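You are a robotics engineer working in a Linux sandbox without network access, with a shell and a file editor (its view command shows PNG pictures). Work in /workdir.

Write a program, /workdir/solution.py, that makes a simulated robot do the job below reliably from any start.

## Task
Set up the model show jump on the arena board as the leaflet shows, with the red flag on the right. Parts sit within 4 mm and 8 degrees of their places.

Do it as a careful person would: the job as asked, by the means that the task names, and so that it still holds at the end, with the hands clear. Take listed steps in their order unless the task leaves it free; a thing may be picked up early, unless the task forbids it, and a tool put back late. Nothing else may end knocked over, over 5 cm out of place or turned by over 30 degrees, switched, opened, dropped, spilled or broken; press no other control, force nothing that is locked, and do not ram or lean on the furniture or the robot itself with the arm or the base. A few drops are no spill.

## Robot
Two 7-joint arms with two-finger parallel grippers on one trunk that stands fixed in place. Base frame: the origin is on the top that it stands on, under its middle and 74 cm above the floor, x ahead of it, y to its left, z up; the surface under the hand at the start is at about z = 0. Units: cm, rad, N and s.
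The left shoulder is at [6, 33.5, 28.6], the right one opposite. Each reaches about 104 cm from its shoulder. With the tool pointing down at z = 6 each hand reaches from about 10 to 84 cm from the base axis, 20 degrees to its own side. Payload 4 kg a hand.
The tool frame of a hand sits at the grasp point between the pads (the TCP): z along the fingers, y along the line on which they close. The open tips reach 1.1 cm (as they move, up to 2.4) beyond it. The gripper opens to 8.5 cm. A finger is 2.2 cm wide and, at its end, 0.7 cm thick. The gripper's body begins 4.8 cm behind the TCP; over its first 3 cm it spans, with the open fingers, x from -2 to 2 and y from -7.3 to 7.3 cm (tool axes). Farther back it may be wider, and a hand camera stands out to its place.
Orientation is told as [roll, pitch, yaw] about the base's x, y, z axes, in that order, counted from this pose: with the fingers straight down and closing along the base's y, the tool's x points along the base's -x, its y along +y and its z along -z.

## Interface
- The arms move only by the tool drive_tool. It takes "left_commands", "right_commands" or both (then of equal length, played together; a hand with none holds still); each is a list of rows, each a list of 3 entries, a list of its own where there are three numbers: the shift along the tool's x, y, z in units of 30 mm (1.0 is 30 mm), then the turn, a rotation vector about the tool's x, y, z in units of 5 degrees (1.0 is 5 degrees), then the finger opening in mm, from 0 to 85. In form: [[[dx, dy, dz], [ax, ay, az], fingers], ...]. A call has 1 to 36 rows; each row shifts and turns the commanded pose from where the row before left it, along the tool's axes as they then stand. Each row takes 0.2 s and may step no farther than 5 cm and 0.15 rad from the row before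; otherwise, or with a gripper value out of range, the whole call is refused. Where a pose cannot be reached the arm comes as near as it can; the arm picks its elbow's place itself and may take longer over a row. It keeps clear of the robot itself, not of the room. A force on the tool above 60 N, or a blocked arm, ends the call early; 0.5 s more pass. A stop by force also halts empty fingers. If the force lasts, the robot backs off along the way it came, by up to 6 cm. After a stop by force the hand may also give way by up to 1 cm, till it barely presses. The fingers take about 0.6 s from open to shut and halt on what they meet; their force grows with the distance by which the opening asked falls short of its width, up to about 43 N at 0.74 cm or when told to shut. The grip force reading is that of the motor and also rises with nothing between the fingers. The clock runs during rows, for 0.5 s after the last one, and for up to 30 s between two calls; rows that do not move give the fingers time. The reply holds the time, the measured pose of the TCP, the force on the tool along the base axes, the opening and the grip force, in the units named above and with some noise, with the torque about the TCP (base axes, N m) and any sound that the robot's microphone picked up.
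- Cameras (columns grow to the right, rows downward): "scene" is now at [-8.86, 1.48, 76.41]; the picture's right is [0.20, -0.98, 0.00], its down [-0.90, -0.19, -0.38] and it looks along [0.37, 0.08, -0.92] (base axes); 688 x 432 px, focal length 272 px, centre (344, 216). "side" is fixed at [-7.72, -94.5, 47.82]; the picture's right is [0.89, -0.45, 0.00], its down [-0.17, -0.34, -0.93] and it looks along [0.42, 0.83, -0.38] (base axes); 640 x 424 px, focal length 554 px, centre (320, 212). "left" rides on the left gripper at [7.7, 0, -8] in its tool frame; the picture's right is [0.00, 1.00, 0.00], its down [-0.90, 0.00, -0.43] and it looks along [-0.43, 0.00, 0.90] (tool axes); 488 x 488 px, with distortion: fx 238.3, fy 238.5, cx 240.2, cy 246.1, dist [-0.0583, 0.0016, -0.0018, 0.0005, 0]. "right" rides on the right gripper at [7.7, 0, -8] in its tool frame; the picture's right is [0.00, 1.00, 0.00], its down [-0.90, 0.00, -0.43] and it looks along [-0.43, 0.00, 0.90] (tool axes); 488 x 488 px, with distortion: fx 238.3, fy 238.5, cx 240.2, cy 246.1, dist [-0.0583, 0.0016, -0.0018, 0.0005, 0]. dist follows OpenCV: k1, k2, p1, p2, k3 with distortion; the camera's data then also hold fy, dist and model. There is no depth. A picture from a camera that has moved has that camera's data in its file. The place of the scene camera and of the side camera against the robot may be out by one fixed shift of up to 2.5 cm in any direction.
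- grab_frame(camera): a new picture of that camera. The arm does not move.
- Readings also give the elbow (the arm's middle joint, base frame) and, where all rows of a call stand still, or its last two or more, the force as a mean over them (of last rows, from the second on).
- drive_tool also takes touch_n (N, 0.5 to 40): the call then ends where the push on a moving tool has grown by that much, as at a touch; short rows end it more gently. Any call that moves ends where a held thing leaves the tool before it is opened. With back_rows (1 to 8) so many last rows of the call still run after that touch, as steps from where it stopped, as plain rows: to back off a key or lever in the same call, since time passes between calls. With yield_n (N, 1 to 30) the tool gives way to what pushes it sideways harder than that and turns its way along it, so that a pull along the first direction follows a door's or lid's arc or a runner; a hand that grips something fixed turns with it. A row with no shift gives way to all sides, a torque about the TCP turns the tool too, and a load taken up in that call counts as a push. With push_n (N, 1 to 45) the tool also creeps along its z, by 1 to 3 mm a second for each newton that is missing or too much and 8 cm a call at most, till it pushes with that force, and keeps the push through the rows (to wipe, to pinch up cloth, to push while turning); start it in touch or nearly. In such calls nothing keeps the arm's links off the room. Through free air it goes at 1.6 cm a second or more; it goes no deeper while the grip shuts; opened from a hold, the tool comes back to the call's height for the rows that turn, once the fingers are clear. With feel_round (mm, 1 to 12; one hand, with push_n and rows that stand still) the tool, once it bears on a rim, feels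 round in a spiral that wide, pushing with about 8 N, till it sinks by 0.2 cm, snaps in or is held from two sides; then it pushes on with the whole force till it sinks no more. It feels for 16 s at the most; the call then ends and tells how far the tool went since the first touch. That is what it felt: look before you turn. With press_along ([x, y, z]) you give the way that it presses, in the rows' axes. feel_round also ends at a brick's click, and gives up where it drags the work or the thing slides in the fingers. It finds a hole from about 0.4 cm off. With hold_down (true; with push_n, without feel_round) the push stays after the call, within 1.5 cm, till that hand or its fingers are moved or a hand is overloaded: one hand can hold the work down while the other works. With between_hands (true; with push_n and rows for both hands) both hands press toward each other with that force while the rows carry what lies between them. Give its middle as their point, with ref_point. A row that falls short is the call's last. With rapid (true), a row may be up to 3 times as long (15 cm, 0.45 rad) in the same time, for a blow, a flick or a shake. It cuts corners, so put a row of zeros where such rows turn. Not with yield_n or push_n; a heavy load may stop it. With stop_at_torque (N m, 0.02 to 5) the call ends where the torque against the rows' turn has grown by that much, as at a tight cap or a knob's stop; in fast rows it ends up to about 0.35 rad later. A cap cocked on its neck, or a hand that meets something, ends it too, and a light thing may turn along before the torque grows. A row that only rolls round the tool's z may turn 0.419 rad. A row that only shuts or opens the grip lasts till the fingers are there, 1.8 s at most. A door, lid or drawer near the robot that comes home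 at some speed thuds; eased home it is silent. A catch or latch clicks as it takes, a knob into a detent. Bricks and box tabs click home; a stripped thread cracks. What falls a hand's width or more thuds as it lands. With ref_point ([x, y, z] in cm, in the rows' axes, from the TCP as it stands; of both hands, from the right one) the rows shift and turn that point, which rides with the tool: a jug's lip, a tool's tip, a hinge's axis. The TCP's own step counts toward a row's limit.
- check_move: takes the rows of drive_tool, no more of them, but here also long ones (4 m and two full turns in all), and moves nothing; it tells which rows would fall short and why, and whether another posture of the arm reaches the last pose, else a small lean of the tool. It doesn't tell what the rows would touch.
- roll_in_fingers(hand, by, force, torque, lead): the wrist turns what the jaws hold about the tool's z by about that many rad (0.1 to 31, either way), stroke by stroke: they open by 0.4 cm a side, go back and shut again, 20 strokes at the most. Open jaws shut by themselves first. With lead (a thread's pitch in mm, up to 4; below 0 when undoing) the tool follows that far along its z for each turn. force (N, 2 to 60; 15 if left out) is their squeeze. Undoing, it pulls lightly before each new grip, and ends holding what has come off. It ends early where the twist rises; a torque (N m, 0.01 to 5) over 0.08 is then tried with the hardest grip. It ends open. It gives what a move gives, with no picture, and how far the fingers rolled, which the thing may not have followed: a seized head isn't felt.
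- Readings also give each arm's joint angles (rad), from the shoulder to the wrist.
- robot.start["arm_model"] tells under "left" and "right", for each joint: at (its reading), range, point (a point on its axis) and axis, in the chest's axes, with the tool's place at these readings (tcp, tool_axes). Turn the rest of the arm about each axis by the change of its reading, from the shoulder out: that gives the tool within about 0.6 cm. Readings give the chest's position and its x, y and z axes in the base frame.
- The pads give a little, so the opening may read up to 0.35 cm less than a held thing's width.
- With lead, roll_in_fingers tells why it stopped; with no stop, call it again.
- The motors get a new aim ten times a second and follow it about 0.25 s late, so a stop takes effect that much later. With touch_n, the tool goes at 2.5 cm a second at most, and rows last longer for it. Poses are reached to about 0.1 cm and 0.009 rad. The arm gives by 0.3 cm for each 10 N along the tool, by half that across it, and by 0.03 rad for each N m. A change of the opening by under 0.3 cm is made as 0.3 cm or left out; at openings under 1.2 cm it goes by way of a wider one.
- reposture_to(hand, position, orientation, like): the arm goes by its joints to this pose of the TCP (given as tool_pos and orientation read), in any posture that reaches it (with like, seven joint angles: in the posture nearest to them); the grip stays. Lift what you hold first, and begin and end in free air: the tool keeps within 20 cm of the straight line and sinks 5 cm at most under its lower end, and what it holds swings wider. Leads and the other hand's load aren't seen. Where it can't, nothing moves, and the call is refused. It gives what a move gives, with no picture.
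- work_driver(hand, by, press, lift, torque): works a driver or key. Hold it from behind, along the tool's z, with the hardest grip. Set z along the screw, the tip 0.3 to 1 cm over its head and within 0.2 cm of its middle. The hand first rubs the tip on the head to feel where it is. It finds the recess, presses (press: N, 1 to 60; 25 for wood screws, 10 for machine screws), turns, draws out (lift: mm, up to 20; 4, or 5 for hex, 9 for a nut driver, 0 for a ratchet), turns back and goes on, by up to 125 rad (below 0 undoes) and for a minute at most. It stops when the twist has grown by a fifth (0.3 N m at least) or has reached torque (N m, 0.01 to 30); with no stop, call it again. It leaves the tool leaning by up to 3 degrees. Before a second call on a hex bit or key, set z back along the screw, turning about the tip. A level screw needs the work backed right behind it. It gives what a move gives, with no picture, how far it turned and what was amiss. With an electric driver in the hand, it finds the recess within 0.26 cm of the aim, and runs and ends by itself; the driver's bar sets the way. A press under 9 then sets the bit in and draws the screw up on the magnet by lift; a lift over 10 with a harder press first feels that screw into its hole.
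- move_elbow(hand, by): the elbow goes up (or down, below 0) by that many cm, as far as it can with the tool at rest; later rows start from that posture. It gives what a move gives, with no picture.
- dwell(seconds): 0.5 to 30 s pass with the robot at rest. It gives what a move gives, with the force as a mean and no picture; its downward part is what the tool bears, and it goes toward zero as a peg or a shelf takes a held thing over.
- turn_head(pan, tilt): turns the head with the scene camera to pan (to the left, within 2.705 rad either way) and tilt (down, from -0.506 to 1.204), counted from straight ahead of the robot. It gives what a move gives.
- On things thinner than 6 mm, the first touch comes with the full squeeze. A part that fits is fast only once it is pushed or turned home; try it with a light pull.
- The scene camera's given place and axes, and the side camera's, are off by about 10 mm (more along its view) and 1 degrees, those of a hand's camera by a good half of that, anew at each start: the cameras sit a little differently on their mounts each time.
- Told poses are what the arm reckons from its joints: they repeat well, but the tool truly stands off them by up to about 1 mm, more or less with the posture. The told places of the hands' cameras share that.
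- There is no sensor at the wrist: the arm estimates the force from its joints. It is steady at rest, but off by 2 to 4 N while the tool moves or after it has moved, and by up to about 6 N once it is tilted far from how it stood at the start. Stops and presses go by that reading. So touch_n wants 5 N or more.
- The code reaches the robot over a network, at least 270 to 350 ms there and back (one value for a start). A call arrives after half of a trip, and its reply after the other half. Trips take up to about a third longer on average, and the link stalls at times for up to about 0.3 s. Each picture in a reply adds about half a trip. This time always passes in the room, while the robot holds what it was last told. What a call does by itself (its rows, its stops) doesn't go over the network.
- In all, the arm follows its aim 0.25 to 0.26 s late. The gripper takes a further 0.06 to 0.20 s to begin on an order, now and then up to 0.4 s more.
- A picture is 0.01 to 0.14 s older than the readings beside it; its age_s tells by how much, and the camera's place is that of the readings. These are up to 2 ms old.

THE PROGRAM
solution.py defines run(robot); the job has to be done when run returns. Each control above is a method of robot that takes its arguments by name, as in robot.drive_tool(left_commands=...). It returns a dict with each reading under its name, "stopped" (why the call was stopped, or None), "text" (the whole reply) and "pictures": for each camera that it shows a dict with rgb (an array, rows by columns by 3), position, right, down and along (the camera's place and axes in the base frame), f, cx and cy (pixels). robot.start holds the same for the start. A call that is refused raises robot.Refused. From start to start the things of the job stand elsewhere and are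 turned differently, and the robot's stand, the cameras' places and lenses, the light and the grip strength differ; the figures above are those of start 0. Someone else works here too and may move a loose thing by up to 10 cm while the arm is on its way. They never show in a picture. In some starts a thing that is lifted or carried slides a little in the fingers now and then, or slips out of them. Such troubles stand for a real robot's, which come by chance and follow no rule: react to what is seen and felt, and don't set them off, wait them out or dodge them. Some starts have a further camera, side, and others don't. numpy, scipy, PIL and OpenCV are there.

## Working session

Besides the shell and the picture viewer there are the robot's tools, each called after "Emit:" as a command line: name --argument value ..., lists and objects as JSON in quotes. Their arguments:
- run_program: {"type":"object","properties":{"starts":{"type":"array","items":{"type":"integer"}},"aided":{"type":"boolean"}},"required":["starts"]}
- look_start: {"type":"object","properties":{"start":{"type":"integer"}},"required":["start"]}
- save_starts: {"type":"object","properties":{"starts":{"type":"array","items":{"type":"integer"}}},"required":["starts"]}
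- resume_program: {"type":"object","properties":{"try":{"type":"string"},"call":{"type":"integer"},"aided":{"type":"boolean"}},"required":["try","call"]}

Start 0 reads:
clock: 0.0
left_tool_pos: [43.62, 14.53, 26.29]
left_orientation: [-0.002, -0.002, 0.002]
left_contact_force: [0.0, 0.0, 0.0]
left_torque: [0.0, 0.0, 0.0]
left_grip_width: 8.52
left_grasp_force: 0.2
left_joint angles: [-0.007, 0.375, -0.642, 1.625, 0.236, 1.218, 2.456]
left_elbow: [21.1, 33.81, 67.89]
right_tool_pos: [47.74, -26.01, 29.31]
right_orientation: [0.002, 0.0, -0.002]
right_contact_force: [0.0, 0.0, 0.0]
right_torque: [0.0, 0.0, 0.0]
right_grip_width: 8.52
right_grasp_force: 0.0
right_joint angles: [-0.62, 0.646, -1.375, 1.531, 0.634, 1.485, 2.37]
right_elbow: [25.59, -48.32, 62.58]
chest position: [0.01, -0.0, 28.58]
chest axes: [[1.0, -0.0002, 0.0], [0.0002, 1.0, 0.0], [0.0, 0.0, 1.0]]
head pan, tilt: [0.204, 1.178]
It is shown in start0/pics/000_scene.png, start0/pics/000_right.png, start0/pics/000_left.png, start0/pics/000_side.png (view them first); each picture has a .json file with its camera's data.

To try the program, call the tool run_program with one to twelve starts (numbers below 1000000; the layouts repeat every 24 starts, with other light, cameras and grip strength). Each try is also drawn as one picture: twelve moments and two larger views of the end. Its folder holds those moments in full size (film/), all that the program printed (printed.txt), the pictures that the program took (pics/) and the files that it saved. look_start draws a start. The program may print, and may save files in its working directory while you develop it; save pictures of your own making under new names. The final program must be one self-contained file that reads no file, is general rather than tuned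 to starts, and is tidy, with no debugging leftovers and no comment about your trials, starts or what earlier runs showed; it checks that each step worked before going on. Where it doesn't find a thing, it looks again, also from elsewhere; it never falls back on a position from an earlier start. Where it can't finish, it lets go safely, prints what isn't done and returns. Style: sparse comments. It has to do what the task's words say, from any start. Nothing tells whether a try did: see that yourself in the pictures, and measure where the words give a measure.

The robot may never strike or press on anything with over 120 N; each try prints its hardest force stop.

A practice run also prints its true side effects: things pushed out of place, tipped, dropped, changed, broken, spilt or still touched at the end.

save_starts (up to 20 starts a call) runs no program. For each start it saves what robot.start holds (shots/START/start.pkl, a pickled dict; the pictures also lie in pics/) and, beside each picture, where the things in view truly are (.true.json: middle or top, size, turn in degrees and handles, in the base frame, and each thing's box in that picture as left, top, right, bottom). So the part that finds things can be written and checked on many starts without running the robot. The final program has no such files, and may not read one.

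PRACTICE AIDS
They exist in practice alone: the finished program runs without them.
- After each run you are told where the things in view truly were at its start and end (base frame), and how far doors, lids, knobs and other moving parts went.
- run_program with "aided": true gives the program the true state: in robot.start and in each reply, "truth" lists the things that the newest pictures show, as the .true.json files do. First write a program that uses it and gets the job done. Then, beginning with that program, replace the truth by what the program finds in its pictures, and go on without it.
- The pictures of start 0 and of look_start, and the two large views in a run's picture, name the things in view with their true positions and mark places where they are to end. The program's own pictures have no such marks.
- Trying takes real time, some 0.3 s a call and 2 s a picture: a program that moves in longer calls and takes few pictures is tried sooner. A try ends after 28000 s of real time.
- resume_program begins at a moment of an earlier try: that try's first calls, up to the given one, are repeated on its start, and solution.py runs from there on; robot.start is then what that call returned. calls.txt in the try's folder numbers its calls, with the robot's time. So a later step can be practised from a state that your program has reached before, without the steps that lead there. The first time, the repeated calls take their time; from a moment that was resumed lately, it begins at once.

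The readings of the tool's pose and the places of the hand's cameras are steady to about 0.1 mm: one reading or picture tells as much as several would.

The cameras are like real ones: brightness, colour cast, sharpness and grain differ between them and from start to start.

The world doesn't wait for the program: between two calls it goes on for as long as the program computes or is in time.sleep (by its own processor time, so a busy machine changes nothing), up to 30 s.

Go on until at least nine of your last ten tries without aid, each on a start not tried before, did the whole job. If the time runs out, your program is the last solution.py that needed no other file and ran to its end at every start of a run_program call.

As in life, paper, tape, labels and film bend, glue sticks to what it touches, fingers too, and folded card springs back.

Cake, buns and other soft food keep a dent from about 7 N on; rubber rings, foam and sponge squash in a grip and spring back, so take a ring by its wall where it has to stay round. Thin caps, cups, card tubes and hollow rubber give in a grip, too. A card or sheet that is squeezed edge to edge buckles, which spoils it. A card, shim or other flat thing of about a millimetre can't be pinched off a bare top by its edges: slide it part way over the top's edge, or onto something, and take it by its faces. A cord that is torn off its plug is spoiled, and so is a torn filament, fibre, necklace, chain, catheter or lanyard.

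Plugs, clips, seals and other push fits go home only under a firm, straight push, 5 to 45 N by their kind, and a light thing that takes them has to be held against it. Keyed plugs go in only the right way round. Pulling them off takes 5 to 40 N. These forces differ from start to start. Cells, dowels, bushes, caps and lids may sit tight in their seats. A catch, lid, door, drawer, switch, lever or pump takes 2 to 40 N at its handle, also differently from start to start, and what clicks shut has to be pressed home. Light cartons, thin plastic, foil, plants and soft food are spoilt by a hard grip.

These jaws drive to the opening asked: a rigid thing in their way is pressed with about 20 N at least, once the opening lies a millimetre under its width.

```bash
cd /workdir; ls -laR . | head -50; for f in start0/pics/*.json; do echo $f; cat $f; echo; done; nproc; free -g; python3 -c "import cv2, scipy, numpy, sys; print(cv2.__version__, scipy.__version__, numpy.__version__, sys.version)"
```

```text
.:
total 16
drwxr-xr-x  4 agent agent 4096 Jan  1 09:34 .
drwxr-xr-x 22 root  root  4096 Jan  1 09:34 ..
drwxr-xr-x  2 agent agent 4096 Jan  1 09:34 pics
drwxr-xr-x  3 agent agent 4096 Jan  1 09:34 start0

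./pics:
total 8
drwxr-xr-x 2 agent agent 4096 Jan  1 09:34 .
drwxr-xr-x 4 agent agent 4096 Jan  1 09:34 ..

./start0:
total 12
drwxr-xr-x 3 agent agent 4096 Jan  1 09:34 .
drwxr-xr-x 4 agent agent 4096 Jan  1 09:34 ..
drwxr-xr-x 2 agent agent 4096 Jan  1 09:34 pics

./start0/pics:
total 1592
drwxr-xr-x 2 agent agent   4096 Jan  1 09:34 .
drwxr-xr-x 3 agent agent   4096 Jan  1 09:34 ..
-rw-r--r-- 1 agent agent    272 Jan  1  1970 000_left.json
-rw-r--r-- 1 agent agent 372738 Jan  1  1970 000_left.png
-rw-r--r-- 1 agent agent    272 Jan  1  1970 000_right.json
-rw-r--r-- 1 agent agent 301885 Jan  1  1970 000_right.png
-rw-r--r-- 1 agent agent    194 Jan  1  1970 000_scene.json
-rw-r--r-- 1 agent agent 507526 Jan  1  1970 000_scene.png
-rw-r--r-- 1 agent agent    194 Jan  1  1970 000_side.json
-rw-r--r-- 1 agent agent 417735 Jan  1  1970 000_side.png
start0/pics/000_left.json
{"position": [35.91, 14.56, 34.2], "right": [-0.0007, 1.0, -0.0006], "down": [0.9012, 0.0009, 0.4336], "along": [0.4336, -0.0002, -0.9012], "f": 238.3, "cx": 240.2, "cy": 246.1, "fy": 238.5, "dist": [-0.0583, 0.0016, -0.0018, 0.0005, 0], "model": "radial", "age_s": 0.043}
start0/pics/000_right.json
{"position": [40.07, -26.03, 37.34], "right": [0.0019, 1.0, 0.0014], "down": [0.9015, -0.0024, 0.4327], "along": [0.4327, 0.0004, -0.9015], "f": 238.3, "cx": 240.2, "cy": 246.1, "fy": 238.5, "dist": [-0.0583, 0.0016, -0.0018, 0.0005, 0], "model": "radial", "age_s": 0.056}
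start0/pics/000_scene.json
{"position": [-8.86, 1.48, 76.41], "right": [0.2028, -0.9792, 0.0], "down": [-0.9047, -0.1874, -0.3826], "along": [0.3747, 0.0776, -0.9239], "f": 271.7, "cx": 344.0, "cy": 216.0, "age_s": 0.028}
start0/pics/000_side.json
{"position": [-7.72, -94.5, 47.82], "right": [0.8929, -0.4504, 0.0], "down": [-0.1693, -0.3357, -0.9266], "along": [0.4173, 0.8273, -0.376], "f": 553.6, "cx": 320.0, "cy": 212.0, "age_s": 0.043}
2
               total        used        free      shared  buff/cache   available
Mem:               3           0           3           0           0           3
Swap:              0           0           0
4.12.0 1.16.1 2.3.5 3.13.15 (main, Aug  5 2026, 12:25:43) [GCC 15.3.0]
```

View /workdir/start0/pics/000_scene.png

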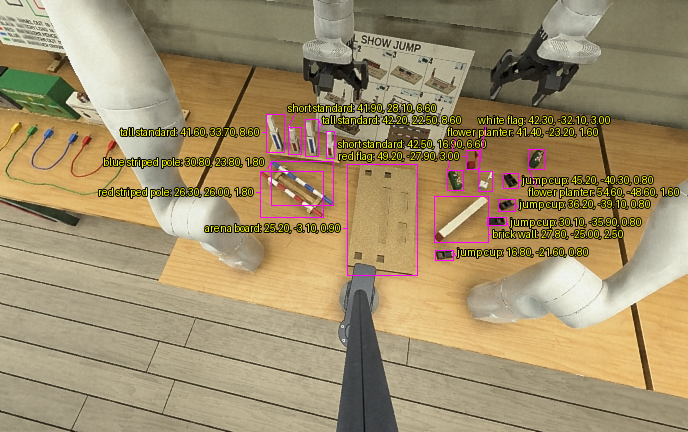

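View /workdir/start0/pics/000_right.png

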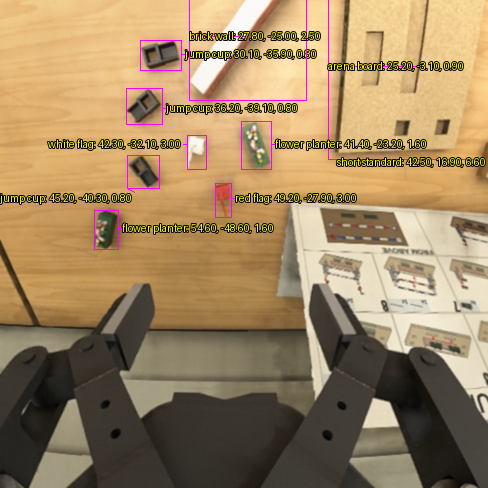

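View /workdir/start0/pics/000_left.png

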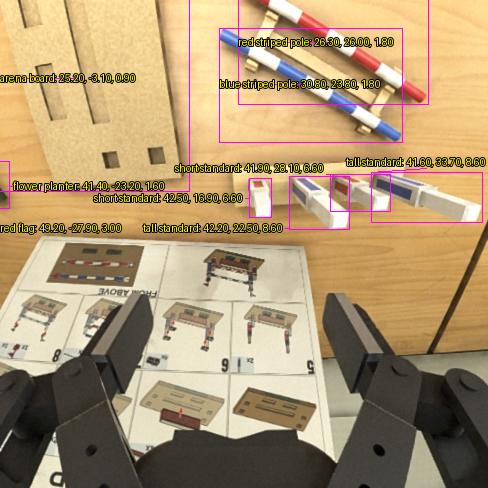

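View /workdir/start0/pics/000_side.png

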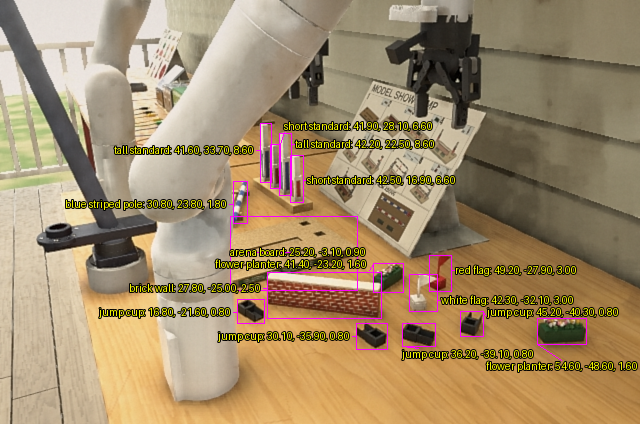

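Emit:
save_starts --starts '[0,1,2,3,4,5,6,7,8,9,10,11]'

```text
shots/0: start.pkl, pics/000_scene.true.json, pics/000_right.true.json, pics/000_left.true.json, pics/000_side.true.json
shots/1: start.pkl, pics/000_scene.true.json, pics/000_right.true.json, pics/000_left.true.json, pics/000_side.true.json
shots/2: start.pkl, pics/000_scene.true.json, pics/000_right.true.json, pics/000_left.true.json, pics/000_side.true.json
shots/3: start.pkl, pics/000_scene.true.json, pics/000_right.true.json, pics/000_left.true.json, pics/000_side.true.json
shots/4: start.pkl, pics/000_scene.true.json, pics/000_right.true.json, pics/000_left.true.json, pics/000_side.true.json
shots/5: start.pkl, pics/000_scene.true.json, pics/000_right.true.json, pics/000_left.true.json, pics/000_side.true.json
shots/6: start.pkl, pics/000_scene.true.json, pics/000_right.true.json, pics/000_left.true.json, pics/000_side.true.json
shots/7: start.pkl, pics/000_scene.true.json, pics/000_right.true.json, pics/000_left.true.json, pics/000_side.true.json
shots/8: start.pkl, pics/000_scene.true.json, pics/000_right.true.json, pics/000_left.true.json, pics/000_side.true.json
shots/9: start.pkl, pics/000_scene.true.json, pics/000_right.true.json, pics/000_left.true.json, pics/000_side.true.json
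shots/10: start.pkl, pics/000_scene.true.json, pics/000_right.true.json, pics/000_left.true.json, pics/000_side.true.json
shots/11: start.pkl, pics/000_scene.true.json, pics/000_right.true.json, pics/000_left.true.json, pics/000_side.true.json
```

Emit:
save_starts --starts '[12,13,14,15,16,17,18,19,20,21,22,23]'

```text
shots/12: start.pkl, pics/000_scene.true.json, pics/000_right.true.json, pics/000_left.true.json, pics/000_side.true.json
shots/13: start.pkl, pics/000_scene.true.json, pics/000_right.true.json, pics/000_left.true.json, pics/000_side.true.json
shots/14: start.pkl, pics/000_scene.true.json, pics/000_right.true.json, pics/000_left.true.json, pics/000_side.true.json
shots/15: start.pkl, pics/000_scene.true.json, pics/000_right.true.json, pics/000_left.true.json, pics/000_side.true.json
shots/16: start.pkl, pics/000_scene.true.json, pics/000_right.true.json, pics/000_left.true.json, pics/000_side.true.json
shots/17: start.pkl, pics/000_scene.true.json, pics/000_right.true.json, pics/000_left.true.json, pics/000_side.true.json
shots/18: start.pkl, pics/000_scene.true.json, pics/000_right.true.json, pics/000_left.true.json, pics/000_side.true.json
shots/19: start.pkl, pics/000_scene.true.json, pics/000_right.true.json, pics/000_left.true.json, pics/000_side.true.json
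shots/20: start.pkl, pics/000_scene.true.json, pics/000_right.true.json, pics/000_left.true.json, pics/000_side.true.json
shots/21: start.pkl, pics/000_scene.true.json, pics/000_right.true.json, pics/000_left.true.json, pics/000_side.true.json
shots/22: start.pkl, pics/000_scene.true.json, pics/000_right.true.json, pics/000_left.true.json, pics/000_side.true.json
shots/23: start.pkl, pics/000_scene.true.json, pics/000_right.true.json, pics/000_left.true.json, pics/000_side.true.json
```

```bash
cd /workdir; ls shots/0 shots/0/pics; cat shots/0/pics/000_scene.true.json; echo; python3 -c "
import pickle
d=pickle.load(open('shots/0/start.pkl','rb'))
for k,v in d.items():
    if k!='pictures': print(k, repr(v)[:3000])
for k,v in d['pictures'].items():
    print(k, {a:(b if a!='rgb' else b.shape) for a,b in v.items()})
"
```

```text
shots/0:
pics
start.pkl

shots/0/pics:
000_left.json
000_left.png
000_left.true.json
000_right.json
000_right.png
000_right.true.json
000_scene.json
000_scene.png
000_scene.true.json
000_side.json
000_side.png
000_side.true.json
{"time_s": 0.0, "things": [{"name": "arena board", "centre": [25.2, -3.1, 0.9], "size": [33.0, 18.0, 1.8], "yaw": 4.0, "tilt": 0, "foot_top_z": [0.0, 1.8], "box": [347, 164, 417, 275]}, {"name": "short standard", "centre": [41.9, 28.1, 6.6], "size": [2.0, 2.0, 12.2], "yaw": -87.0, "tilt": 0, "foot_top_z": [0.5, 12.7], "box": [288, 127, 301, 154]}, {"name": "jump cup", "centre": [30.1, -35.9, 0.8], "size": [4.3, 2.2, 1.6], "yaw": 102.0, "tilt": 0, "foot_top_z": [0.0, 1.6], "box": [487, 217, 506, 225]}, {"name": "short standard", "centre": [42.5, 16.9, 6.6], "size": [2.0, 2.0, 12.2], "yaw": -87.0, "tilt": 0, "foot_top_z": [0.5, 12.7], "box": [326, 131, 334, 158]}, {"name": "jump cup", "centre": [36.2, -39.1, 0.8], "size":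 [4.3, 2.2, 1.6], "yaw": -56.0, "tilt": 0, "foot_top_z": [0.0, 1.6], "box": [498, 199, 515, 211]}, {"name": "red striped pole", "centre": [26.3, 26.0, 1.8], "size": [24.5, 1.2, 1.2], "yaw": -115.0, "tilt": 11, "foot_top_z": [1.1, 2.5], "box": [260, 171, 323, 217]}, {"name": "tall standard", "centre": [41.6, 33.7, 8.6], "size": [2.0, 2.0, 16.2], "yaw": -87.0, "tilt": 0, "foot_top_z": [0.5, 16.7], "box": [266, 114, 284, 152]}, {"name": "jump cup", "centre": [45.2, -40.3, 0.8], "size": [4.3, 2.2, 1.6], "yaw": 32.0, "tilt": 0, "foot_top_z": [0.0, 1.6], "box": [503, 173, 518, 188]}, {"name": "tall standard", "centre": [42.2, 22.5, 8.6], "size": [2.0, 2.0, 16.2], "yaw": -87.0, "tilt": 0, "foot_top_z": [0.5, 16.7], "box": [305, 119, 318, 156]}, {"name": "jump cup", "centre": [16.8, -21.6, 0.8], "size": [4.3, 2.2, 1.6], "yaw": -74.0, "tilt": 0, "foot_top_z": [0.0, 1.6], "box": [435, 250, 453, 260]}, {"name": "blue striped pole", "centre": [30.8, 23.8, 1.8], "size": [24.5, 1.2, 1.2], "yaw": -115.0, "tilt": 11, "foot_top_z": [1.1, 2.5], "box": [271, 161, 333, 205]}, {"name": "brick wall", "centre": [27.8, -25.0, 2.5], "size": [18.0, 2.2, 5.0], "yaw": 140.0, "tilt": 0, "foot_top_z": [0.0, 5.0], "box": [434, 196, 488, 242]}, {"name": "flower planter", "centre": [41.4, -23.2, 1.6], "size": [6.0, 2.2, 3.1], "yaw": 23.0, "tilt": 0, "foot_top_z": [0.0, 3.1], "box": [447, 170, 463, 190]}, {"name": "white flag", "centre": [42.3, -32.1, 3.0], "size": [4.0, 2.1, 6.0], "yaw": -15.0, "tilt": 0, "foot_top_z": [0.0, 6.0], "box": [478, 171, 492, 191]}, {"name": "flower planter", "centre": [54.6, -48.6, 1.6], "size": [6.0, 2.2, 3.1], "yaw": -22.0, "tilt": 0, "foot_top_z": [0.0, 3.1], "box": [528, 149, 544, 169]}, {"name": "red flag", "centre": [49.2, -27.9, 3.0], "size": [4.0, 2.1, 6.0], "yaw": 11.0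, "tilt": 0, "foot_top_z": [0.0, 6.0], "box": [466, 150, 479, 169]}]}
stopped None
text 'clock: 0.0\nleft_tool_pos: [43.62, 14.53, 26.29]\nleft_orientation: [-0.002, -0.002, 0.002]\nleft_contact_force: [0.0, 0.0, 0.0]\nleft_torque: [0.0, 0.0, 0.0]\nleft_grip_width: 8.52\nleft_grasp_force: 0.2\nleft_joint angles: [-0.007, 0.375, -0.642, 1.625, 0.236, 1.218, 2.456]\nleft_elbow: [21.1, 33.81, 67.89]\nright_tool_pos: [47.74, -26.01, 29.31]\nright_orientation: [0.002, 0.0, -0.002]\nright_contact_force: [0.0, 0.0, 0.0]\nright_torque: [0.0, 0.0, 0.0]\nright_grip_width: 8.52\nright_grasp_force: 0.0\nright_joint angles: [-0.62, 0.646, -1.375, 1.531, 0.634, 1.485, 2.37]\nright_elbow: [25.59, -48.32, 62.58]\nchest position: [0.01, -0.0, 28.58]\nchest axes: [[1.0, -0.0002, 0.0], [0.0002, 1.0, 0.0], [0.0, 0.0, 1.0]]\nhead pan, tilt: [0.204, 1.178]'
clock 0.0
left_tool_pos [43.62, 14.53, 26.29]
left_orientation [-0.002, -0.002, 0.002]
left_contact_force [0.0, 0.0, 0.0]
left_torque [0.0, 0.0, 0.0]
left_grip_width 8.52
left_grasp_force 0.2
left_joint angles [-0.007, 0.375, -0.642, 1.625, 0.236, 1.218, 2.456]
left_elbow [21.1, 33.81, 67.89]
right_tool_pos [47.74, -26.01, 29.31]
right_orientation [0.002, 0.0, -0.002]
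right_contact_force [0.0, 0.0, 0.0]
right_torque [0.0, 0.0, 0.0]
right_grip_width 8.52
right_grasp_force 0.0
right_joint angles [-0.62, 0.646, -1.375, 1.531, 0.634, 1.485, 2.37]
right_elbow [25.59, -48.32, 62.58]
chest position [0.01, -0.0, 28.58]
chest axes [[1.0, -0.0002, 0.0], [0.0002, 1.0, 0.0], [0.0, 0.0, 1.0]]
head pan, tilt [0.204, 1.178]
arm_model {'left': {'at': [-0.00716, 0.37507, -0.64298, 1.6249, 0.23632, 1.21859, 2.45603], 'range': [[-3.05433, 3.05433], [-2.19911, 2.19911], [-3.05433, 3.05433], [0.03491, 2.53073], [-3.05433, 3.05433], [-2.04204, 2.04204], [-3.05433, 3.05433]], 'point': [[6.0, 33.0, -12.83], [6.0, 33.54, 0.0], [13.7, 34.23, 19.58], [21.05, 33.77, 39.29], [35.88, 20.89, 32.28], [43.58, 14.59, 28.65], [43.59, 14.56, 11.9]], 'axis': [[0.0, 0.0, -1.0], [-0.0071, 1.0, 0.0], [0.3663, 0.0026, 0.9305], [0.5522, 0.8043, -0.2196], [0.728, -0.5935, -0.3431], [0.6319, 0.775, 0.0002], [0.0016, -0.0011, -1.0]], 'slides': [False, False, False, False, False, False, False], 'tcp': [43.62, 14.54, -2.3], 'tool_axes': [[-1.0, -0.0014, -0.0016], [-0.0014, 1.0, -0.0011], [0.0016, -0.0011, -1.0]]}, 'right': {'at': [-0.61942, 0.64542, -1.37514, 1.53048, 0.63338, 1.48475, 2.37033], 'range': [[-3.05433, 3.05433], [-2.19911, 2.19911], [-3.05433, 3.05433], [0.03491, 2.53073], [-3.05433, 3.05433], [-2.04204, 2.04204], [-3.05433, 3.05433]], 'point': [[6.0, -33.0, -12.83], [5.69, -33.44, 0.0], [15.62, -41.3, 16.81], [25.59, -48.26, 33.99], [40.16, -33.41, 32.6], [47.73, -26.05, 31.71], [47.73, -26.02, 14.96]], 'axis': [[0.0, 0.0, 1.0], [0.5806, 0.8142, 0.0], [-0.4898, 0.3493, -0.7988], [-0.5251, 0.6133, 0.5901], [-0.7152, -0.6938, 0.0846], [-0.6962, 0.7178, 0.0004], [-0.0006, -0.0012, 1.0]], 'slides': [False, False, False, False, False, False, False], 'tcp': [47.73, -26.0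, 0.76], 'tool_axes': [[-1.0, 0.0011, -0.0006], [0.0011, 1.0, 0.0012], [0.0006, 0.0012, -1.0]]}}
scene {'position': array([-8.86,  1.48, 76.41]), 'right': array([ 0.2028, -0.9792,  0.    ]), 'down': array([-0.9047, -0.1874, -0.3826]), 'along': array([ 0.3747,  0.0776, -0.9239]), 'f': 271.7, 'cx': 344.0, 'cy': 216.0, 'age_s': 0.028, 'rgb': (432, 688, 3)}
right {'position': array([ 40.07, -26.03,  37.34]), 'right': array([0.0019, 1.    , 0.0014]), 'down': array([ 0.9015, -0.0024,  0.4327]), 'along': array([ 4.327e-01,  4.000e-04, -9.015e-01]), 'f': 238.3, 'cx': 240.2, 'cy': 246.1, 'fy': 238.5, 'dist': array([-0.0583,  0.0016, -0.0018,  0.0005,  0.    ]), 'model': 'radial', 'age_s': 0.056, 'rgb': (488, 488, 3)}
left {'position': array([35.91, 14.56, 34.2 ]), 'right': array([-7.e-04,  1.e+00, -6.e-04]), 'down': array([9.012e-01, 9.000e-04, 4.336e-01]), 'along': array([ 4.336e-01, -2.000e-04, -9.012e-01]), 'f': 238.3, 'cx': 240.2, 'cy': 246.1, 'fy': 238.5, 'dist': array([-0.0583,  0.0016, -0.0018,  0.0005,  0.    ]), 'model': 'radial', 'age_s': 0.043, 'rgb': (488, 488, 3)}
side {'position': array([ -7.72, -94.5 ,  47.82]), 'right': array([ 0.8929, -0.4504,  0.    ]), 'down': array([-0.1693, -0.3357, -0.9266]), 'along': array([ 0.4173,  0.8273, -0.376 ]), 'f': 553.6, 'cx': 320.0, 'cy': 212.0, 'age_s': 0.043, 'rgb': (424, 640, 3)}
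```

```bash
cd /workdir; cat > tools_list.py <<'E'
import json,glob,pickle
for s in range(24):
    th={}
    d=pickle.load(open(f'shots/{s}/start.pkl','rb'))
    for f in sorted(glob.glob(f'shots/{s}/pics/*.true.json')):
        for t in json.load(open(f))['things']:
            th[(t['name'],tuple(t['centre']))]=t
    print('==',s,list(d['pictures']),d['left_tool_pos'],d['right_tool_pos'],d['pictures']['scene']['position'],d['head pan, tilt'], d['chest position'])
    print('; '.join(f"{k[0]} {t['centre']} {t['yaw']:.0f}" + (f" sz{t['size']}" if s<3 else '') for k,t in sorted(th.items())))
E
python3 tools_list.py
```

```text
== 0 ['scene', 'right', 'left', 'side'] [43.62, 14.53, 26.29] [47.74, -26.01, 29.31] [-8.86  1.48 76.41] [0.204, 1.178] [0.01, -0.0, 28.58]
arena board [25.2, -3.1, 0.9] 4 sz[33.0, 18.0, 1.8]; blue striped pole [30.8, 23.8, 1.8] -115 sz[24.5, 1.2, 1.2]; brick wall [27.8, -25.0, 2.5] 140 sz[18.0, 2.2, 5.0]; flower planter [41.4, -23.2, 1.6] 23 sz[6.0, 2.2, 3.1]; flower planter [54.6, -48.6, 1.6] -22 sz[6.0, 2.2, 3.1]; jump cup [16.8, -21.6, 0.8] -74 sz[4.3, 2.2, 1.6]; jump cup [30.1, -35.9, 0.8] 102 sz[4.3, 2.2, 1.6]; jump cup [36.2, -39.1, 0.8] -56 sz[4.3, 2.2, 1.6]; jump cup [45.2, -40.3, 0.8] 32 sz[4.3, 2.2, 1.6]; red flag [49.2, -27.9, 3.0] 11 sz[4.0, 2.1, 6.0]; red striped pole [26.3, 26.0, 1.8] -115 sz[24.5, 1.2, 1.2]; short standard [41.9, 28.1, 6.6] -87 sz[2.0, 2.0, 12.2]; short standard [42.5, 16.9, 6.6] -87 sz[2.0, 2.0, 12.2]; tall standard [41.6, 33.7, 8.6] -87 sz[2.0, 2.0, 16.2]; tall standard [42.2, 22.5, 8.6] -87 sz[2.0, 2.0, 16.2]; white flag [42.3, -32.1, 3.0] -15 sz[4.0, 2.1, 6.0]
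== 1 ['scene', 'right', 'left', 'side'] [43.7, 32.37, 31.56] [37.32, -5.34, 30.19] [-8.96  2.86 76.62] [0.386, 1.15] [0.01, 0.01, 28.58]
arena board [30.4, 22.2, 0.9] -87 sz[33.0, 18.0, 1.8]; blue striped pole [29.0, 58.5, 1.8] -86 sz[24.5, 1.2, 1.2]; brick wall [5.8, 14.6, 2.5] -88 sz[18.0, 2.2, 5.0]; flower planter [36.7, -8.1, 1.6] -33 sz[6.0, 2.2, 3.1]; flower planter [51.6, -17.8, 1.6] 49 sz[6.0, 2.2, 3.1]; jump cup [30.4, -1.2, 0.8] 109 sz[4.3, 2.2, 1.6]; jump cup [34.8, -27.4, 0.8] -36 sz[4.3, 2.2, 1.6]; jump cup [48.4, 4.5, 0.8] -67 sz[4.3, 2.2, 1.6]; jump cup [56.7, -3.9, 0.8] 115 sz[4.3, 2.2, 1.6]; red flag [40.7, -17.6, 3.0] -104 sz[4.0, 2.1, 6.0]; red striped pole [24.0, 58.2, 1.8] -86 sz[24.5, 1.2, 1.2]; short standard [38.8, 56.9, 6.6] -83 sz[2.0, 2.0, 12.2]; short standard [40.1, 45.8, 6.6] -83 sz[2.0, 2.0, 12.2]; tall standard [38.1, 62.5, 8.6] -83 sz[2.0, 2.0, 16.2]; tall standard [39.4, 51.3, 8.6] -83 sz[2.0, 2.0, 16.2]; white flag [44.4, -6.3, 3.0] 48 sz[4.0, 2.1, 6.0]
== 2 ['scene', 'right', 'left', 'side'] [48.76, 43.4, 31.59] [45.55, -6.38, 28.1] [-8.68  0.13 76.43] [0.017, 1.175] [-0.0, -0.01, 28.59]
arena board [29.8, 24.1, 0.9] -40 sz[33.0, 18.0, 1.8]; blue striped pole [48.5, 43.8, 1.8] -158 sz[24.5, 1.2, 1.2]; brick wall [-8.5, -16.1, 2.5] -8 sz[18.0, 2.2, 5.0]; flower planter [11.2, 13.3, 1.6] 172 sz[6.0, 2.2, 3.1]; flower planter [26.0, -30.3, 1.6] 112 sz[6.0, 2.2, 3.1]; jump cup [7.5, -5.6, 0.8] 152 sz[4.3, 2.2, 1.6]; jump cup [14.6, 1.3, 0.8] -36 sz[4.3, 2.2, 1.6]; jump cup [15.5, -7.3, 0.8] -10 sz[4.3, 2.2, 1.6]; jump cup [27.2, -4.0, 0.8] 20 sz[4.3, 2.2, 1.6]; red flag [11.7, -12.9, 3.0] 143 sz[4.0, 2.1, 6.0]; red striped pole [46.7, 48.5, 1.8] -158 sz[24.5, 1.2, 1.2]; short standard [49.7, 26.0, 6.6] -144 sz[2.0, 2.0, 12.2]; short standard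 [58.8, 32.6, 6.6] -144 sz[2.0, 2.0, 12.2]; tall standard [54.3, 29.3, 8.6] -144 sz[2.0, 2.0, 16.2]; tall standard [63.4, 35.8, 8.6] -144 sz[2.0, 2.0, 16.2]; white flag [26.5, -17.5, 3.0] -179 sz[4.0, 2.1, 6.0]
== 3 ['scene', 'right', 'left', 'side'] [47.87, 25.8, 31.16] [37.17, -5.79, 34.79] [-8.69  1.37 76.51] [0.185, 1.166] [-0.0, -0.01, 28.6]
arena board [26.4, 14.3, 0.9] -13; blue striped pole [29.1, 49.1, 1.8] -81; brick wall [26.6, -18.6, 2.5] 110; flower planter [38.8, -34.6, 1.6] 159; flower planter [39.4, -5.5, 1.6] -5; jump cup [12.7, -25.5, 0.8] 118; jump cup [17.9, -5.9, 0.8] 121; jump cup [26.9, -5.0, 0.8] 139; jump cup [56.1, -17.0, 0.8] -92; red flag [48.5, -11.1, 3.0] -55; red striped pole [24.1, 48.2, 1.8] -81; short standard [36.5, 34.8, 6.6] -92; short standard [37.0, 46.0, 6.6] -92; tall standard [36.8, 40.4, 8.6] -92; tall standard [37.2, 51.6, 8.6] -92; white flag [55.5, -7.5, 3.0] -74
== 4 ['scene', 'right', 'left', 'side'] [48.63, 51.41, 33.43] [37.63, 1.07, 26.0] [-8.29  3.05 77.15] [0.377, 1.084] [-0.01, 0.0, 28.58]
arena board [28.3, 22.5, 0.9] -100; blue striped pole [26.8, 55.9, 1.8] -106; brick wall [18.0, -18.4, 2.5] 172; flower planter [42.1, 0.1, 1.6] -91; flower planter [47.3, 14.8, 1.6] -179; jump cup [16.4, -4.2, 0.8] -127; jump cup [35.8, 0.4, 0.8] 164; jump cup [40.8, -20.1, 0.8] 8; jump cup [40.9, -28.4, 0.8] 167; red flag [26.5, -9.8, 3.0] -107; red striped pole [22.0, 57.3, 1.8] -106; short standard [39.4, 46.9, 6.6] -105; short standard [42.3, 57.7, 6.6] -105; tall standard [40.8, 52.3, 8.6] -105; tall standard [43.7, 63.1, 8.6] -105; white flag [51.3, -6.9, 3.0] -163
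== 5 ['scene', 'right', 'left', 'side'] [30.72, 73.61, 27.99] [45.64, -5.65, 27.08] [-9.12  3.32 76.66] [0.45, 1.147] [0.01, 0.01, 28.57]
arena board [32.7, 17.8, 0.9] -99; blue striped pole [20.4, 51.0, 1.8] -71; brick wall [18.6, -8.0, 2.5] 147; flower planter [22.2, -26.6, 1.6] 158; flower planter [30.8, -12.2, 1.6] -68; jump cup [5.5, -8.8, 0.8] -126; jump cup [38.0, -25.9, 0.8] -113; jump cup [47.9, 7.4, 0.8] -94; jump cup [49.3, 0.4, 0.8] -105; red flag [47.1, -16.8, 3.0] 93; red striped pole [15.7, 49.3, 1.8] -71; short standard [39.1, 55.0, 6.6] -65; short standard [43.9, 44.9, 6.6] -65; tall standard [36.7, 60.1, 8.6] -65; tall standard [41.5, 49.9, 8.6] -65; white flag [61.7, -2.9, 3.0] -14
== 6 ['scene', 'right', 'left', 'side'] [49.23, 54.37, 27.33] [37.58, 0.44, 30.34] [-8.22  0.87 76.8 ] [0.112, 1.127] [0.01, -0.01, 28.58]
arena board [30.2, 12.9, 0.9] -82; blue striped pole [25.4, 48.1, 1.8] -98; brick wall [24.2, -30.4, 2.5] -94; flower planter [10.7, 2.9, 1.6] -95; flower planter [13.2, -11.9, 1.6] 79; jump cup [29.1, -12.9, 0.8] 158; jump cup [32.1, -39.8, 0.8] 18; jump cup [35.0, -30.4, 0.8] 146; jump cup [38.1, -18.9, 0.8] -140; red flag [47.2, -32.2, 3.0] -164; red striped pole [20.4, 48.8, 1.8] -98; short standard [35.6, 38.8, 6.6] -95; short standard [36.6, 50.0, 6.6] -95; tall standard [36.1, 44.4, 8.6] -95; tall standard [37.1, 55.5, 8.6] -95; white flag [44.9, -23.6, 3.0] -165
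== 7 ['scene', 'right', 'left', 'side'] [42.85, 33.52, 31.41] [44.75, -10.74, 32.19] [-8.65  2.7  76.79] [0.351, 1.129] [0.01, 0.0, 28.57]
arena board [30.9, 12.3, 0.9] -95; blue striped pole [26.4, 45.9, 1.8] -82; brick wall [24.7, -17.9, 2.5] 0; flower planter [25.8, -38.1, 1.6] 34; flower planter [38.9, -22.0, 1.6] 80; jump cup [12.0, 18.4, 0.8] 148; jump cup [21.6, -9.9, 0.8] -33; jump cup [43.8, -15.1, 0.8] -92; jump cup [49.2, -25.5, 0.8] -77; red flag [51.2, -9.4, 3.0] -16; red striped pole [21.5, 45.2, 1.8] -82; short standard [40.9, 46.0, 6.6] -81; short standard [42.6, 34.9, 6.6] -81; tall standard [40.1, 51.5, 8.6] -81; tall standard [41.7, 40.5, 8.6] -81; white flag [43.9, -9.0, 3.0] -40
== 8 ['scene', 'right', 'left', 'side'] [45.33, 30.03, 32.06] [44.17, -12.73, 27.66] [-6.91  2.64 78.21] [0.283, 0.965] [0.0, -0.0, 28.58]
arena board [23.5, 6.9, 0.9] -99; blue striped pole [28.5, 44.7, 1.8] -110; brick wall [58.3, -16.3, 2.5] -5; flower planter [25.0, -15.9, 1.6] -41; flower planter [43.8, -0.1, 1.6] 149; jump cup [37.3, -36.4, 0.8] -7; jump cup [37.3, -26.1, 0.8] -73; jump cup [42.9, -12.4, 0.8] 22; jump cup [50.6, -22.8, 0.8] -33; red flag [46.1, -31.1, 3.0] 163; red striped pole [23.8, 46.4, 1.8] -110; short standard [41.0, 25.9, 6.6] -91; short standard [41.2, 37.1, 6.6] -91; tall standard [41.1, 31.5, 8.6] -91; tall standard [41.2, 42.7, 8.6] -91; white flag [49.9, -7.2, 3.0] -115
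== 9 ['scene', 'right', 'left', 'side'] [54.32, -0.24, 30.15] [49.23, -38.52, 33.69] [-8.4  -1.22 76.7 ] [-0.159, 1.14] [0.01, 0.0, 28.58]
arena board [25.0, -7.4, 0.9] -166; blue striped pole [30.7, 26.0, 1.8] -108; brick wall [24.9, -52.9, 2.5] 8; flower planter [30.4, -25.5, 1.6] -129; flower planter [34.3, -38.9, 1.6] -2; jump cup [21.4, -43.0, 0.8] 32; jump cup [26.3, -35.2, 0.8] 143; jump cup [47.9, -23.2, 0.8] 147; jump cup [54.0, -48.5, 0.8] -47; red flag [43.7, -44.2, 3.0] 121; red striped pole [26.0, 27.6, 1.8] -108; short standard [39.7, 17.0, 6.6] -97; short standard [41.0, 28.1, 6.6] -97; tall standard [40.3, 22.6, 8.6] -97; tall standard [41.6, 33.7, 8.6] -97; white flag [44.6, -30.0, 3.0] 16
== 10 ['scene', 'right', 'left', 'side'] [45.41, 43.25, 27.5] [37.43, 3.74, 28.69] [-8.11  2.99 77.27] [0.361, 1.07] [0.01, 0.0, 28.59]
arena board [32.8, 23.0, 0.9] -92; blue striped pole [28.0, 57.6, 1.8] -57; brick wall [11.8, -11.2, 2.5] 89; flower planter [12.1, 12.0, 1.6] -160; flower planter [28.4, -4.0, 1.6] 69; jump cup [17.7, -14.5, 0.8] 42; jump cup [37.9, -1.6, 0.8] -121; jump cup [38.3, -28.0, 0.8] 58; jump cup [40.5, -21.8, 0.8] -160; red flag [46.7, -1.9, 3.0] 36; red striped pole [23.8, 54.9, 1.8] -57; short standard [47.6, 36.8, 6.6] -90; short standard [47.7, 48.0, 6.6] -90; tall standard [47.6, 42.4, 8.6] -90; tall standard [47.7, 53.6, 8.6] -90; white flag [35.0, -10.0, 3.0] 45
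== 11 ['scene', 'right', 'left', 'side'] [48.33, 39.96, 24.97] [37.56, -1.56, 30.8] [-7.54  0.62 77.31] [0.073, 1.066] [0.01, 0.01, 28.58]
arena board [32.1, 11.3, 0.9] 9; blue striped pole [27.1, 43.0, 1.8] -78; brick wall [20.7, -25.9, 2.5] -100; flower planter [27.9, -20.6, 1.6] -122; flower planter [39.0, -16.4, 1.6] 176; jump cup [25.2, -6.7, 0.8] 164; jump cup [31.5, -10.6, 0.8] 25; jump cup [39.4, -5.0, 0.8] 30; jump cup [43.1, -27.4, 0.8] -50; red flag [41.5, -11.2, 3.0] 35; red striped pole [22.2, 42.0, 1.8] -78; short standard [42.6, 35.8, 6.6] -101; short standard [44.7, 46.8, 6.6] -101; tall standard [43.7, 41.3, 8.6] -101; tall standard [45.8, 52.3, 8.6] -101; white flag [48.6, -14.7, 3.0] 123
== 12 ['scene', 'right', 'left', 'side'] [50.5, 20.31, 29.49] [44.52, -11.37, 32.42] [-8.12 -0.66 76.85] [-0.082, 1.122] [0.0, 0.0, 28.57]
arena board [31.0, 2.0, 0.9] -90; blue striped pole [34.4, 38.0, 1.8] -106; brick wall [20.4, -40.7, 2.5] -97; flower planter [8.7, -4.7, 1.6] -128; flower planter [47.2, 5.2, 1.6] 92; jump cup [21.6, -20.3, 0.8] -85; jump cup [29.7, -21.5, 0.8] 15; jump cup [44.1, -2.7, 0.8] 10; jump cup [48.4, -15.1, 0.8] -2; red flag [48.4, -37.8, 3.0] 10; red striped pole [29.6, 39.3, 1.8] -106; short standard [48.4, 32.3, 6.6] -83; short standard [49.8, 21.2, 6.6] -83; tall standard [47.8, 37.9, 8.6] -83; tall standard [49.1, 26.8, 8.6] -83; white flag [54.3, -27.6, 3.0] -41
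== 13 ['scene', 'right', 'left', 'side'] [37.52, -2.85, 26.81] [42.33, -64.24, 29.97] [-8.53 -3.6  77.14] [-0.449, 1.086] [-0.01, -0.01, 28.59]
arena board [31.1, -22.4, 0.9] -80; blue striped pole [18.2, 9.0, 1.8] -72; brick wall [17.5, -42.6, 2.5] 180; flower planter [6.2, -63.0, 1.6] 144; flower planter [40.8, -63.4, 1.6] 74; jump cup [6.0, -48.3, 0.8] -93; jump cup [12.8, -22.2, 0.8] 44; jump cup [18.4, -67.7, 0.8] -125; jump cup [29.3, -56.1, 0.8] -135; red flag [32.3, -43.9, 3.0] 145; red striped pole [13.4, 7.5, 1.8] -72; short standard [36.4, 12.2, 6.6] -72; short standard [39.9, 1.6, 6.6] -72; tall standard [34.6, 17.5, 8.6] -72; tall standard [38.1, 6.9, 8.6] -72; white flag [38.0, -45.4, 3.0] -64
== 14 ['scene', 'right', 'left', 'side'] [41.85, 62.49, 29.81] [37.64, 0.02, 32.36] [-8.43  3.05 77.03] [0.382, 1.098] [0.01, 0.0, 28.58]
arena board [28.9, 23.4, 0.9] 87; blue striped pole [24.2, 55.3, 1.8] -86; brick wall [17.8, -8.4, 2.5] 18; flower planter [7.0, 7.1, 1.6] 61; flower planter [35.7, -0.2, 1.6] -172; jump cup [27.6, 0.2, 0.8] -116; jump cup [39.7, -6.7, 0.8] -91; jump cup [40.2, -24.8, 0.8] -149; jump cup [43.2, 11.4, 0.8] -161; red flag [54.4, -2.9, 3.0] 118; red striped pole [19.2, 55.0, 1.8] -86; short standard [38.7, 59.8, 6.6] -89; short standard [38.9, 48.6, 6.6] -89; tall standard [38.6, 65.4, 8.6] -89; tall standard [38.8, 54.2, 8.6] -89; white flag [43.9, -2.8, 3.0] -94
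== 15 ['scene', 'right', 'left', 'side'] [51.18, 39.61, 25.1] [37.58, -1.05, 32.21] [-8.68  0.59 76.45] [0.08, 1.173] [-0.0, -0.0, 28.59]
arena board [27.6, 15.3, 0.9] -138; blue striped pole [47.4, 41.3, 1.8] -134; brick wall [-3.0, -15.3, 2.5] -69; flower planter [18.6, -16.9, 1.6] -77; flower planter [35.0, -1.0, 1.6] -110; jump cup [-5.9, 19.9, 0.8] 71; jump cup [15.8, -23.2, 0.8] 20; jump cup [19.1, 27.0, 0.8] -136; jump cup [38.3, 4.1, 0.8] 141; red flag [7.7, 3.3, 3.0] 146; red striped pole [43.8, 44.8, 1.8] -134; short standard [49.5, 27.6, 6.6] -134; short standard [57.4, 35.6, 6.6] -134; tall standard [53.4, 31.6, 8.6] -134; tall standard [61.3, 39.6, 8.6] -134; white flag [19.1, -5.3, 3.0] -36
== 16 ['scene', 'right', 'left', 'side'] [42.21, 18.2, 34.43] [49.34, -22.86, 28.54] [-7.53e+00  3.00e-02  7.73e+01] [0.003, 1.066] [0.0, 0.01, 28.57]
arena board [31.0, 2.0, 0.9] -90; blue striped pole [29.7, 39.0, 1.8] -91; brick wall [24.5, -47.5, 2.5] 117; flower planter [16.9, -13.0, 1.6] -160; flower planter [48.4, -18.9, 1.6] -99; jump cup [20.1, -19.8, 0.8] -61; jump cup [31.5, -33.7, 0.8] -86; jump cup [41.3, -37.2, 0.8] 103; jump cup [44.6, -5.9, 0.8] -56; red flag [58.2, -29.8, 3.0] 46; red striped pole [24.7, 39.0, 1.8] -91; short standard [46.5, 35.2, 6.6] -88; short standard [46.9, 24.0, 6.6] -88; tall standard [46.2, 40.8, 8.6] -88; tall standard [46.7, 29.6, 8.6] -88; white flag [43.2, -12.1, 3.0] -80
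== 17 ['scene', 'right', 'left', 'side'] [46.23, 46.97, 34.7] [37.58, -1.55, 27.05] [-8.14  2.15 77.04] [0.267, 1.098] [-0.01, 0.02, 28.57]
arena board [29.2, 18.1, 0.9] -92; blue striped pole [24.3, 53.0, 1.8] -80; brick wall [23.0, -16.7, 2.5] -84; flower planter [13.5, -12.3, 1.6] 112; flower planter [32.1, -17.5, 1.6] -7; jump cup [12.3, 4.9, 0.8] -14; jump cup [32.0, -5.8, 0.8] -75; jump cup [46.2, 21.4, 0.8] -127; jump cup [46.8, 7.5, 0.8] 137; red flag [39.8, -17.3, 3.0] 139; red striped pole [19.4, 52.1, 1.8] -80; short standard [38.4, 51.2, 6.6] -87; short standard [39.0, 40.0, 6.6] -87; tall standard [38.1, 56.8, 8.6] -87; tall standard [38.7, 45.6, 8.6] -87; white flag [47.1, -8.9, 3.0] 75
== 18 ['scene', 'right', 'left', 'side'] [54.88, 43.19, 25.3] [45.24, -8.42, 32.49] [-8.22  2.58 77.08] [0.321, 1.093] [-0.0, 0.0, 28.58]
arena board [28.9, 22.2, 0.9] -1; blue striped pole [26.6, 49.9, 1.8] -99; brick wall [30.5, -2.9, 2.5] -119; flower planter [45.7, 8.0, 1.6] 95; flower planter [50.7, -19.8, 1.6] -88; jump cup [15.1, -3.5, 0.8] -102; jump cup [20.4, -17.6, 0.8] -35; jump cup [30.5, -27.0, 0.8] -45; jump cup [41.8, -28.0, 0.8] -115; red flag [52.1, -11.3, 3.0] -60; red striped pole [21.7, 50.7, 1.8] -99; short standard [37.3, 38.7, 6.6] -91; short standard [37.5, 49.9, 6.6] -91; tall standard [37.4, 44.3, 8.6] -91; tall standard [37.6, 55.5, 8.6] -91; white flag [44.9, -1.5, 3.0] -37
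== 19 ['scene', 'right', 'left', 'side'] [50.76, 54.67, 27.69] [37.53, 2.7, 26.26] [-8.31  1.86 76.85] [0.237, 1.121] [-0.0, -0.02, 28.57]
arena board [25.2, 15.6, 0.9] 94; blue striped pole [26.5, 53.8, 1.8] -88; brick wall [35.4, -17.7, 2.5] 36; flower planter [3.2, 10.4, 1.6] 111; flower planter [43.0, 4.3, 1.6] 78; jump cup [9.4, -13.3, 0.8] 130; jump cup [23.4, -29.8, 0.8] 142; jump cup [24.0, -7.4, 0.8] -158; jump cup [42.9, 20.6, 0.8] 98; red flag [41.6, -4.4, 3.0] 124; red striped pole [21.5, 53.6, 1.8] -88; short standard [34.9, 49.9, 6.6] -75; short standard [37.8, 39.1, 6.6] -75; tall standard [33.4, 55.3, 8.6] -75; tall standard [36.3, 44.5, 8.6] -75; white flag [35.4, -4.5, 3.0] -5
== 20 ['scene', 'right', 'left', 'side'] [46.07, 42.5, 29.23] [37.61, -0.86, 25.96] [-8.22  2.65 77.09] [0.326, 1.091] [-0.01, -0.0, 28.57]
arena board [27.0, 22.6, 0.9] 93; blue striped pole [27.5, 53.5, 1.8] -118; brick wall [23.9, -9.3, 2.5] 92; flower planter [31.1, -18.0, 1.6] -25; flower planter [44.2, 3.4, 1.6] -159; jump cup [10.3, -8.9, 0.8] 117; jump cup [26.3, -26.5, 0.8] -175; jump cup [29.4, -9.8, 0.8] 16; jump cup [43.9, -20.0, 0.8] 59; red flag [40.3, -10.7, 3.0] 121; red striped pole [23.1, 55.8, 1.8] -118; short standard [42.8, 57.4, 6.6] -84; short standard [44.0, 46.3, 6.6] -84; tall standard [42.1, 63.0, 8.6] -84; tall standard [43.4, 51.9, 8.6] -84; white flag [29.4, 1.6, 3.0] 103
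== 21 ['scene', 'right', 'left', 'side'] [42.53, 17.36, 32.65] [48.97, -23.58, 30.54] [-7.59  0.81 77.28] [0.096, 1.068] [-0.0, 0.01, 28.59]
arena board [29.1, -1.6, 0.9] -90; blue striped pole [30.4, 35.4, 1.8] -81; brick wall [26.4, -30.1, 2.5] 66; flower planter [32.7, -44.4, 1.6] 81; flower planter [49.3, -10.3, 1.6] -47; jump cup [16.2, -26.2, 0.8] 109; jump cup [37.7, -31.1, 0.8] -106; jump cup [42.2, 2.2, 0.8] 69; jump cup [48.0, -32.0, 0.8] 65; red flag [60.2, -35.2, 3.0] 40; red striped pole [25.4, 34.7, 1.8] -81; short standard [44.0, 32.2, 6.6] -85; short standard [45.1, 21.1, 6.6] -85; tall standard [43.5, 37.8, 8.6] -85; tall standard [44.6, 26.6, 8.6] -85; white flag [44.0, -25.9, 3.0] -39
== 22 ['scene', 'right', 'left', 'side'] [41.81, 50.11, 34.6] [37.53, -2.19, 28.0] [-8.75  2.64 76.71] [0.351, 1.14] [-0.0, 0.0, 28.57]
arena board [21.6, 17.5, 0.9] -90; blue striped pole [17.8, 52.8, 1.8] -100; brick wall [8.3, -17.5, 2.5] -106; flower planter [20.7, -4.6, 1.6] 62; flower planter [36.0, 8.1, 1.6] -97; jump cup [6.5, 11.8, 0.8] -58; jump cup [24.4, -17.0, 0.8] -60; jump cup [25.9, -26.6, 0.8] -19; jump cup [33.6, -10.1, 0.8] 79; red flag [45.1, -19.0, 3.0] -20; red striped pole [12.9, 53.7, 1.8] -100; short standard [34.3, 40.3, 6.6] -98; short standard [35.8, 51.4, 6.6] -98; tall standard [35.1, 45.8, 8.6] -98; tall standard [36.6, 56.9, 8.6] -98; white flag [34.6, -0.5, 3.0] -26
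== 23 ['scene', 'right', 'left', 'side'] [46.05, 28.74, 27.95] [45.02, -9.36, 30.62] [-8.5  -0.56 76.58] [-0.075, 1.157] [0.01, -0.0, 28.59]
arena board [33.2, 14.1, 0.9] -141; blue striped pole [51.0, 42.6, 1.8] -145; brick wall [-6.6, -16.0, 2.5] -102; flower planter [10.2, -3.2, 1.6] 62; flower planter [21.0, -12.3, 1.6] 174; jump cup [8.8, 20.6, 0.8] 84; jump cup [11.6, -11.2, 0.8] -109; jump cup [19.3, -3.7, 0.8] -82; jump cup [35.2, -5.4, 0.8] 173; red flag [23.9, -28.4, 3.0] 42; red striped pole [48.2, 46.7, 1.8] -145; short standard [55.8, 26.0, 6.6] -152; short standard [65.7, 31.3, 6.6] -152; tall standard [60.7, 28.7, 8.6] -152; tall standard [70.6, 33.9, 8.6] -152; white flag [31.4, -18.2, 3.0] 179
```

```bash
cd /workdir; mkdir -p v; python3 -c "
import pickle,cv2,numpy as np
for g in range(4):
  ims=[]
  for s in range(g*6,g*6+6):
    d=pickle.load(open(f'shots/{s}/start.pkl','rb'))
    im=d['pictures']['scene']['rgb'][...,::-1].copy()
    im=cv2.resize(im,(688,432))
    cv2.putText(im,str(s),(10,420),0,1,(0,0,255),2)
    ims.append(im)
  cv2.imwrite(f'v/m{g}.png',np.vstack([np.hstack(ims[i:i+2]) for i in (0,2,4)]))
"
```

```text
(no output)
```

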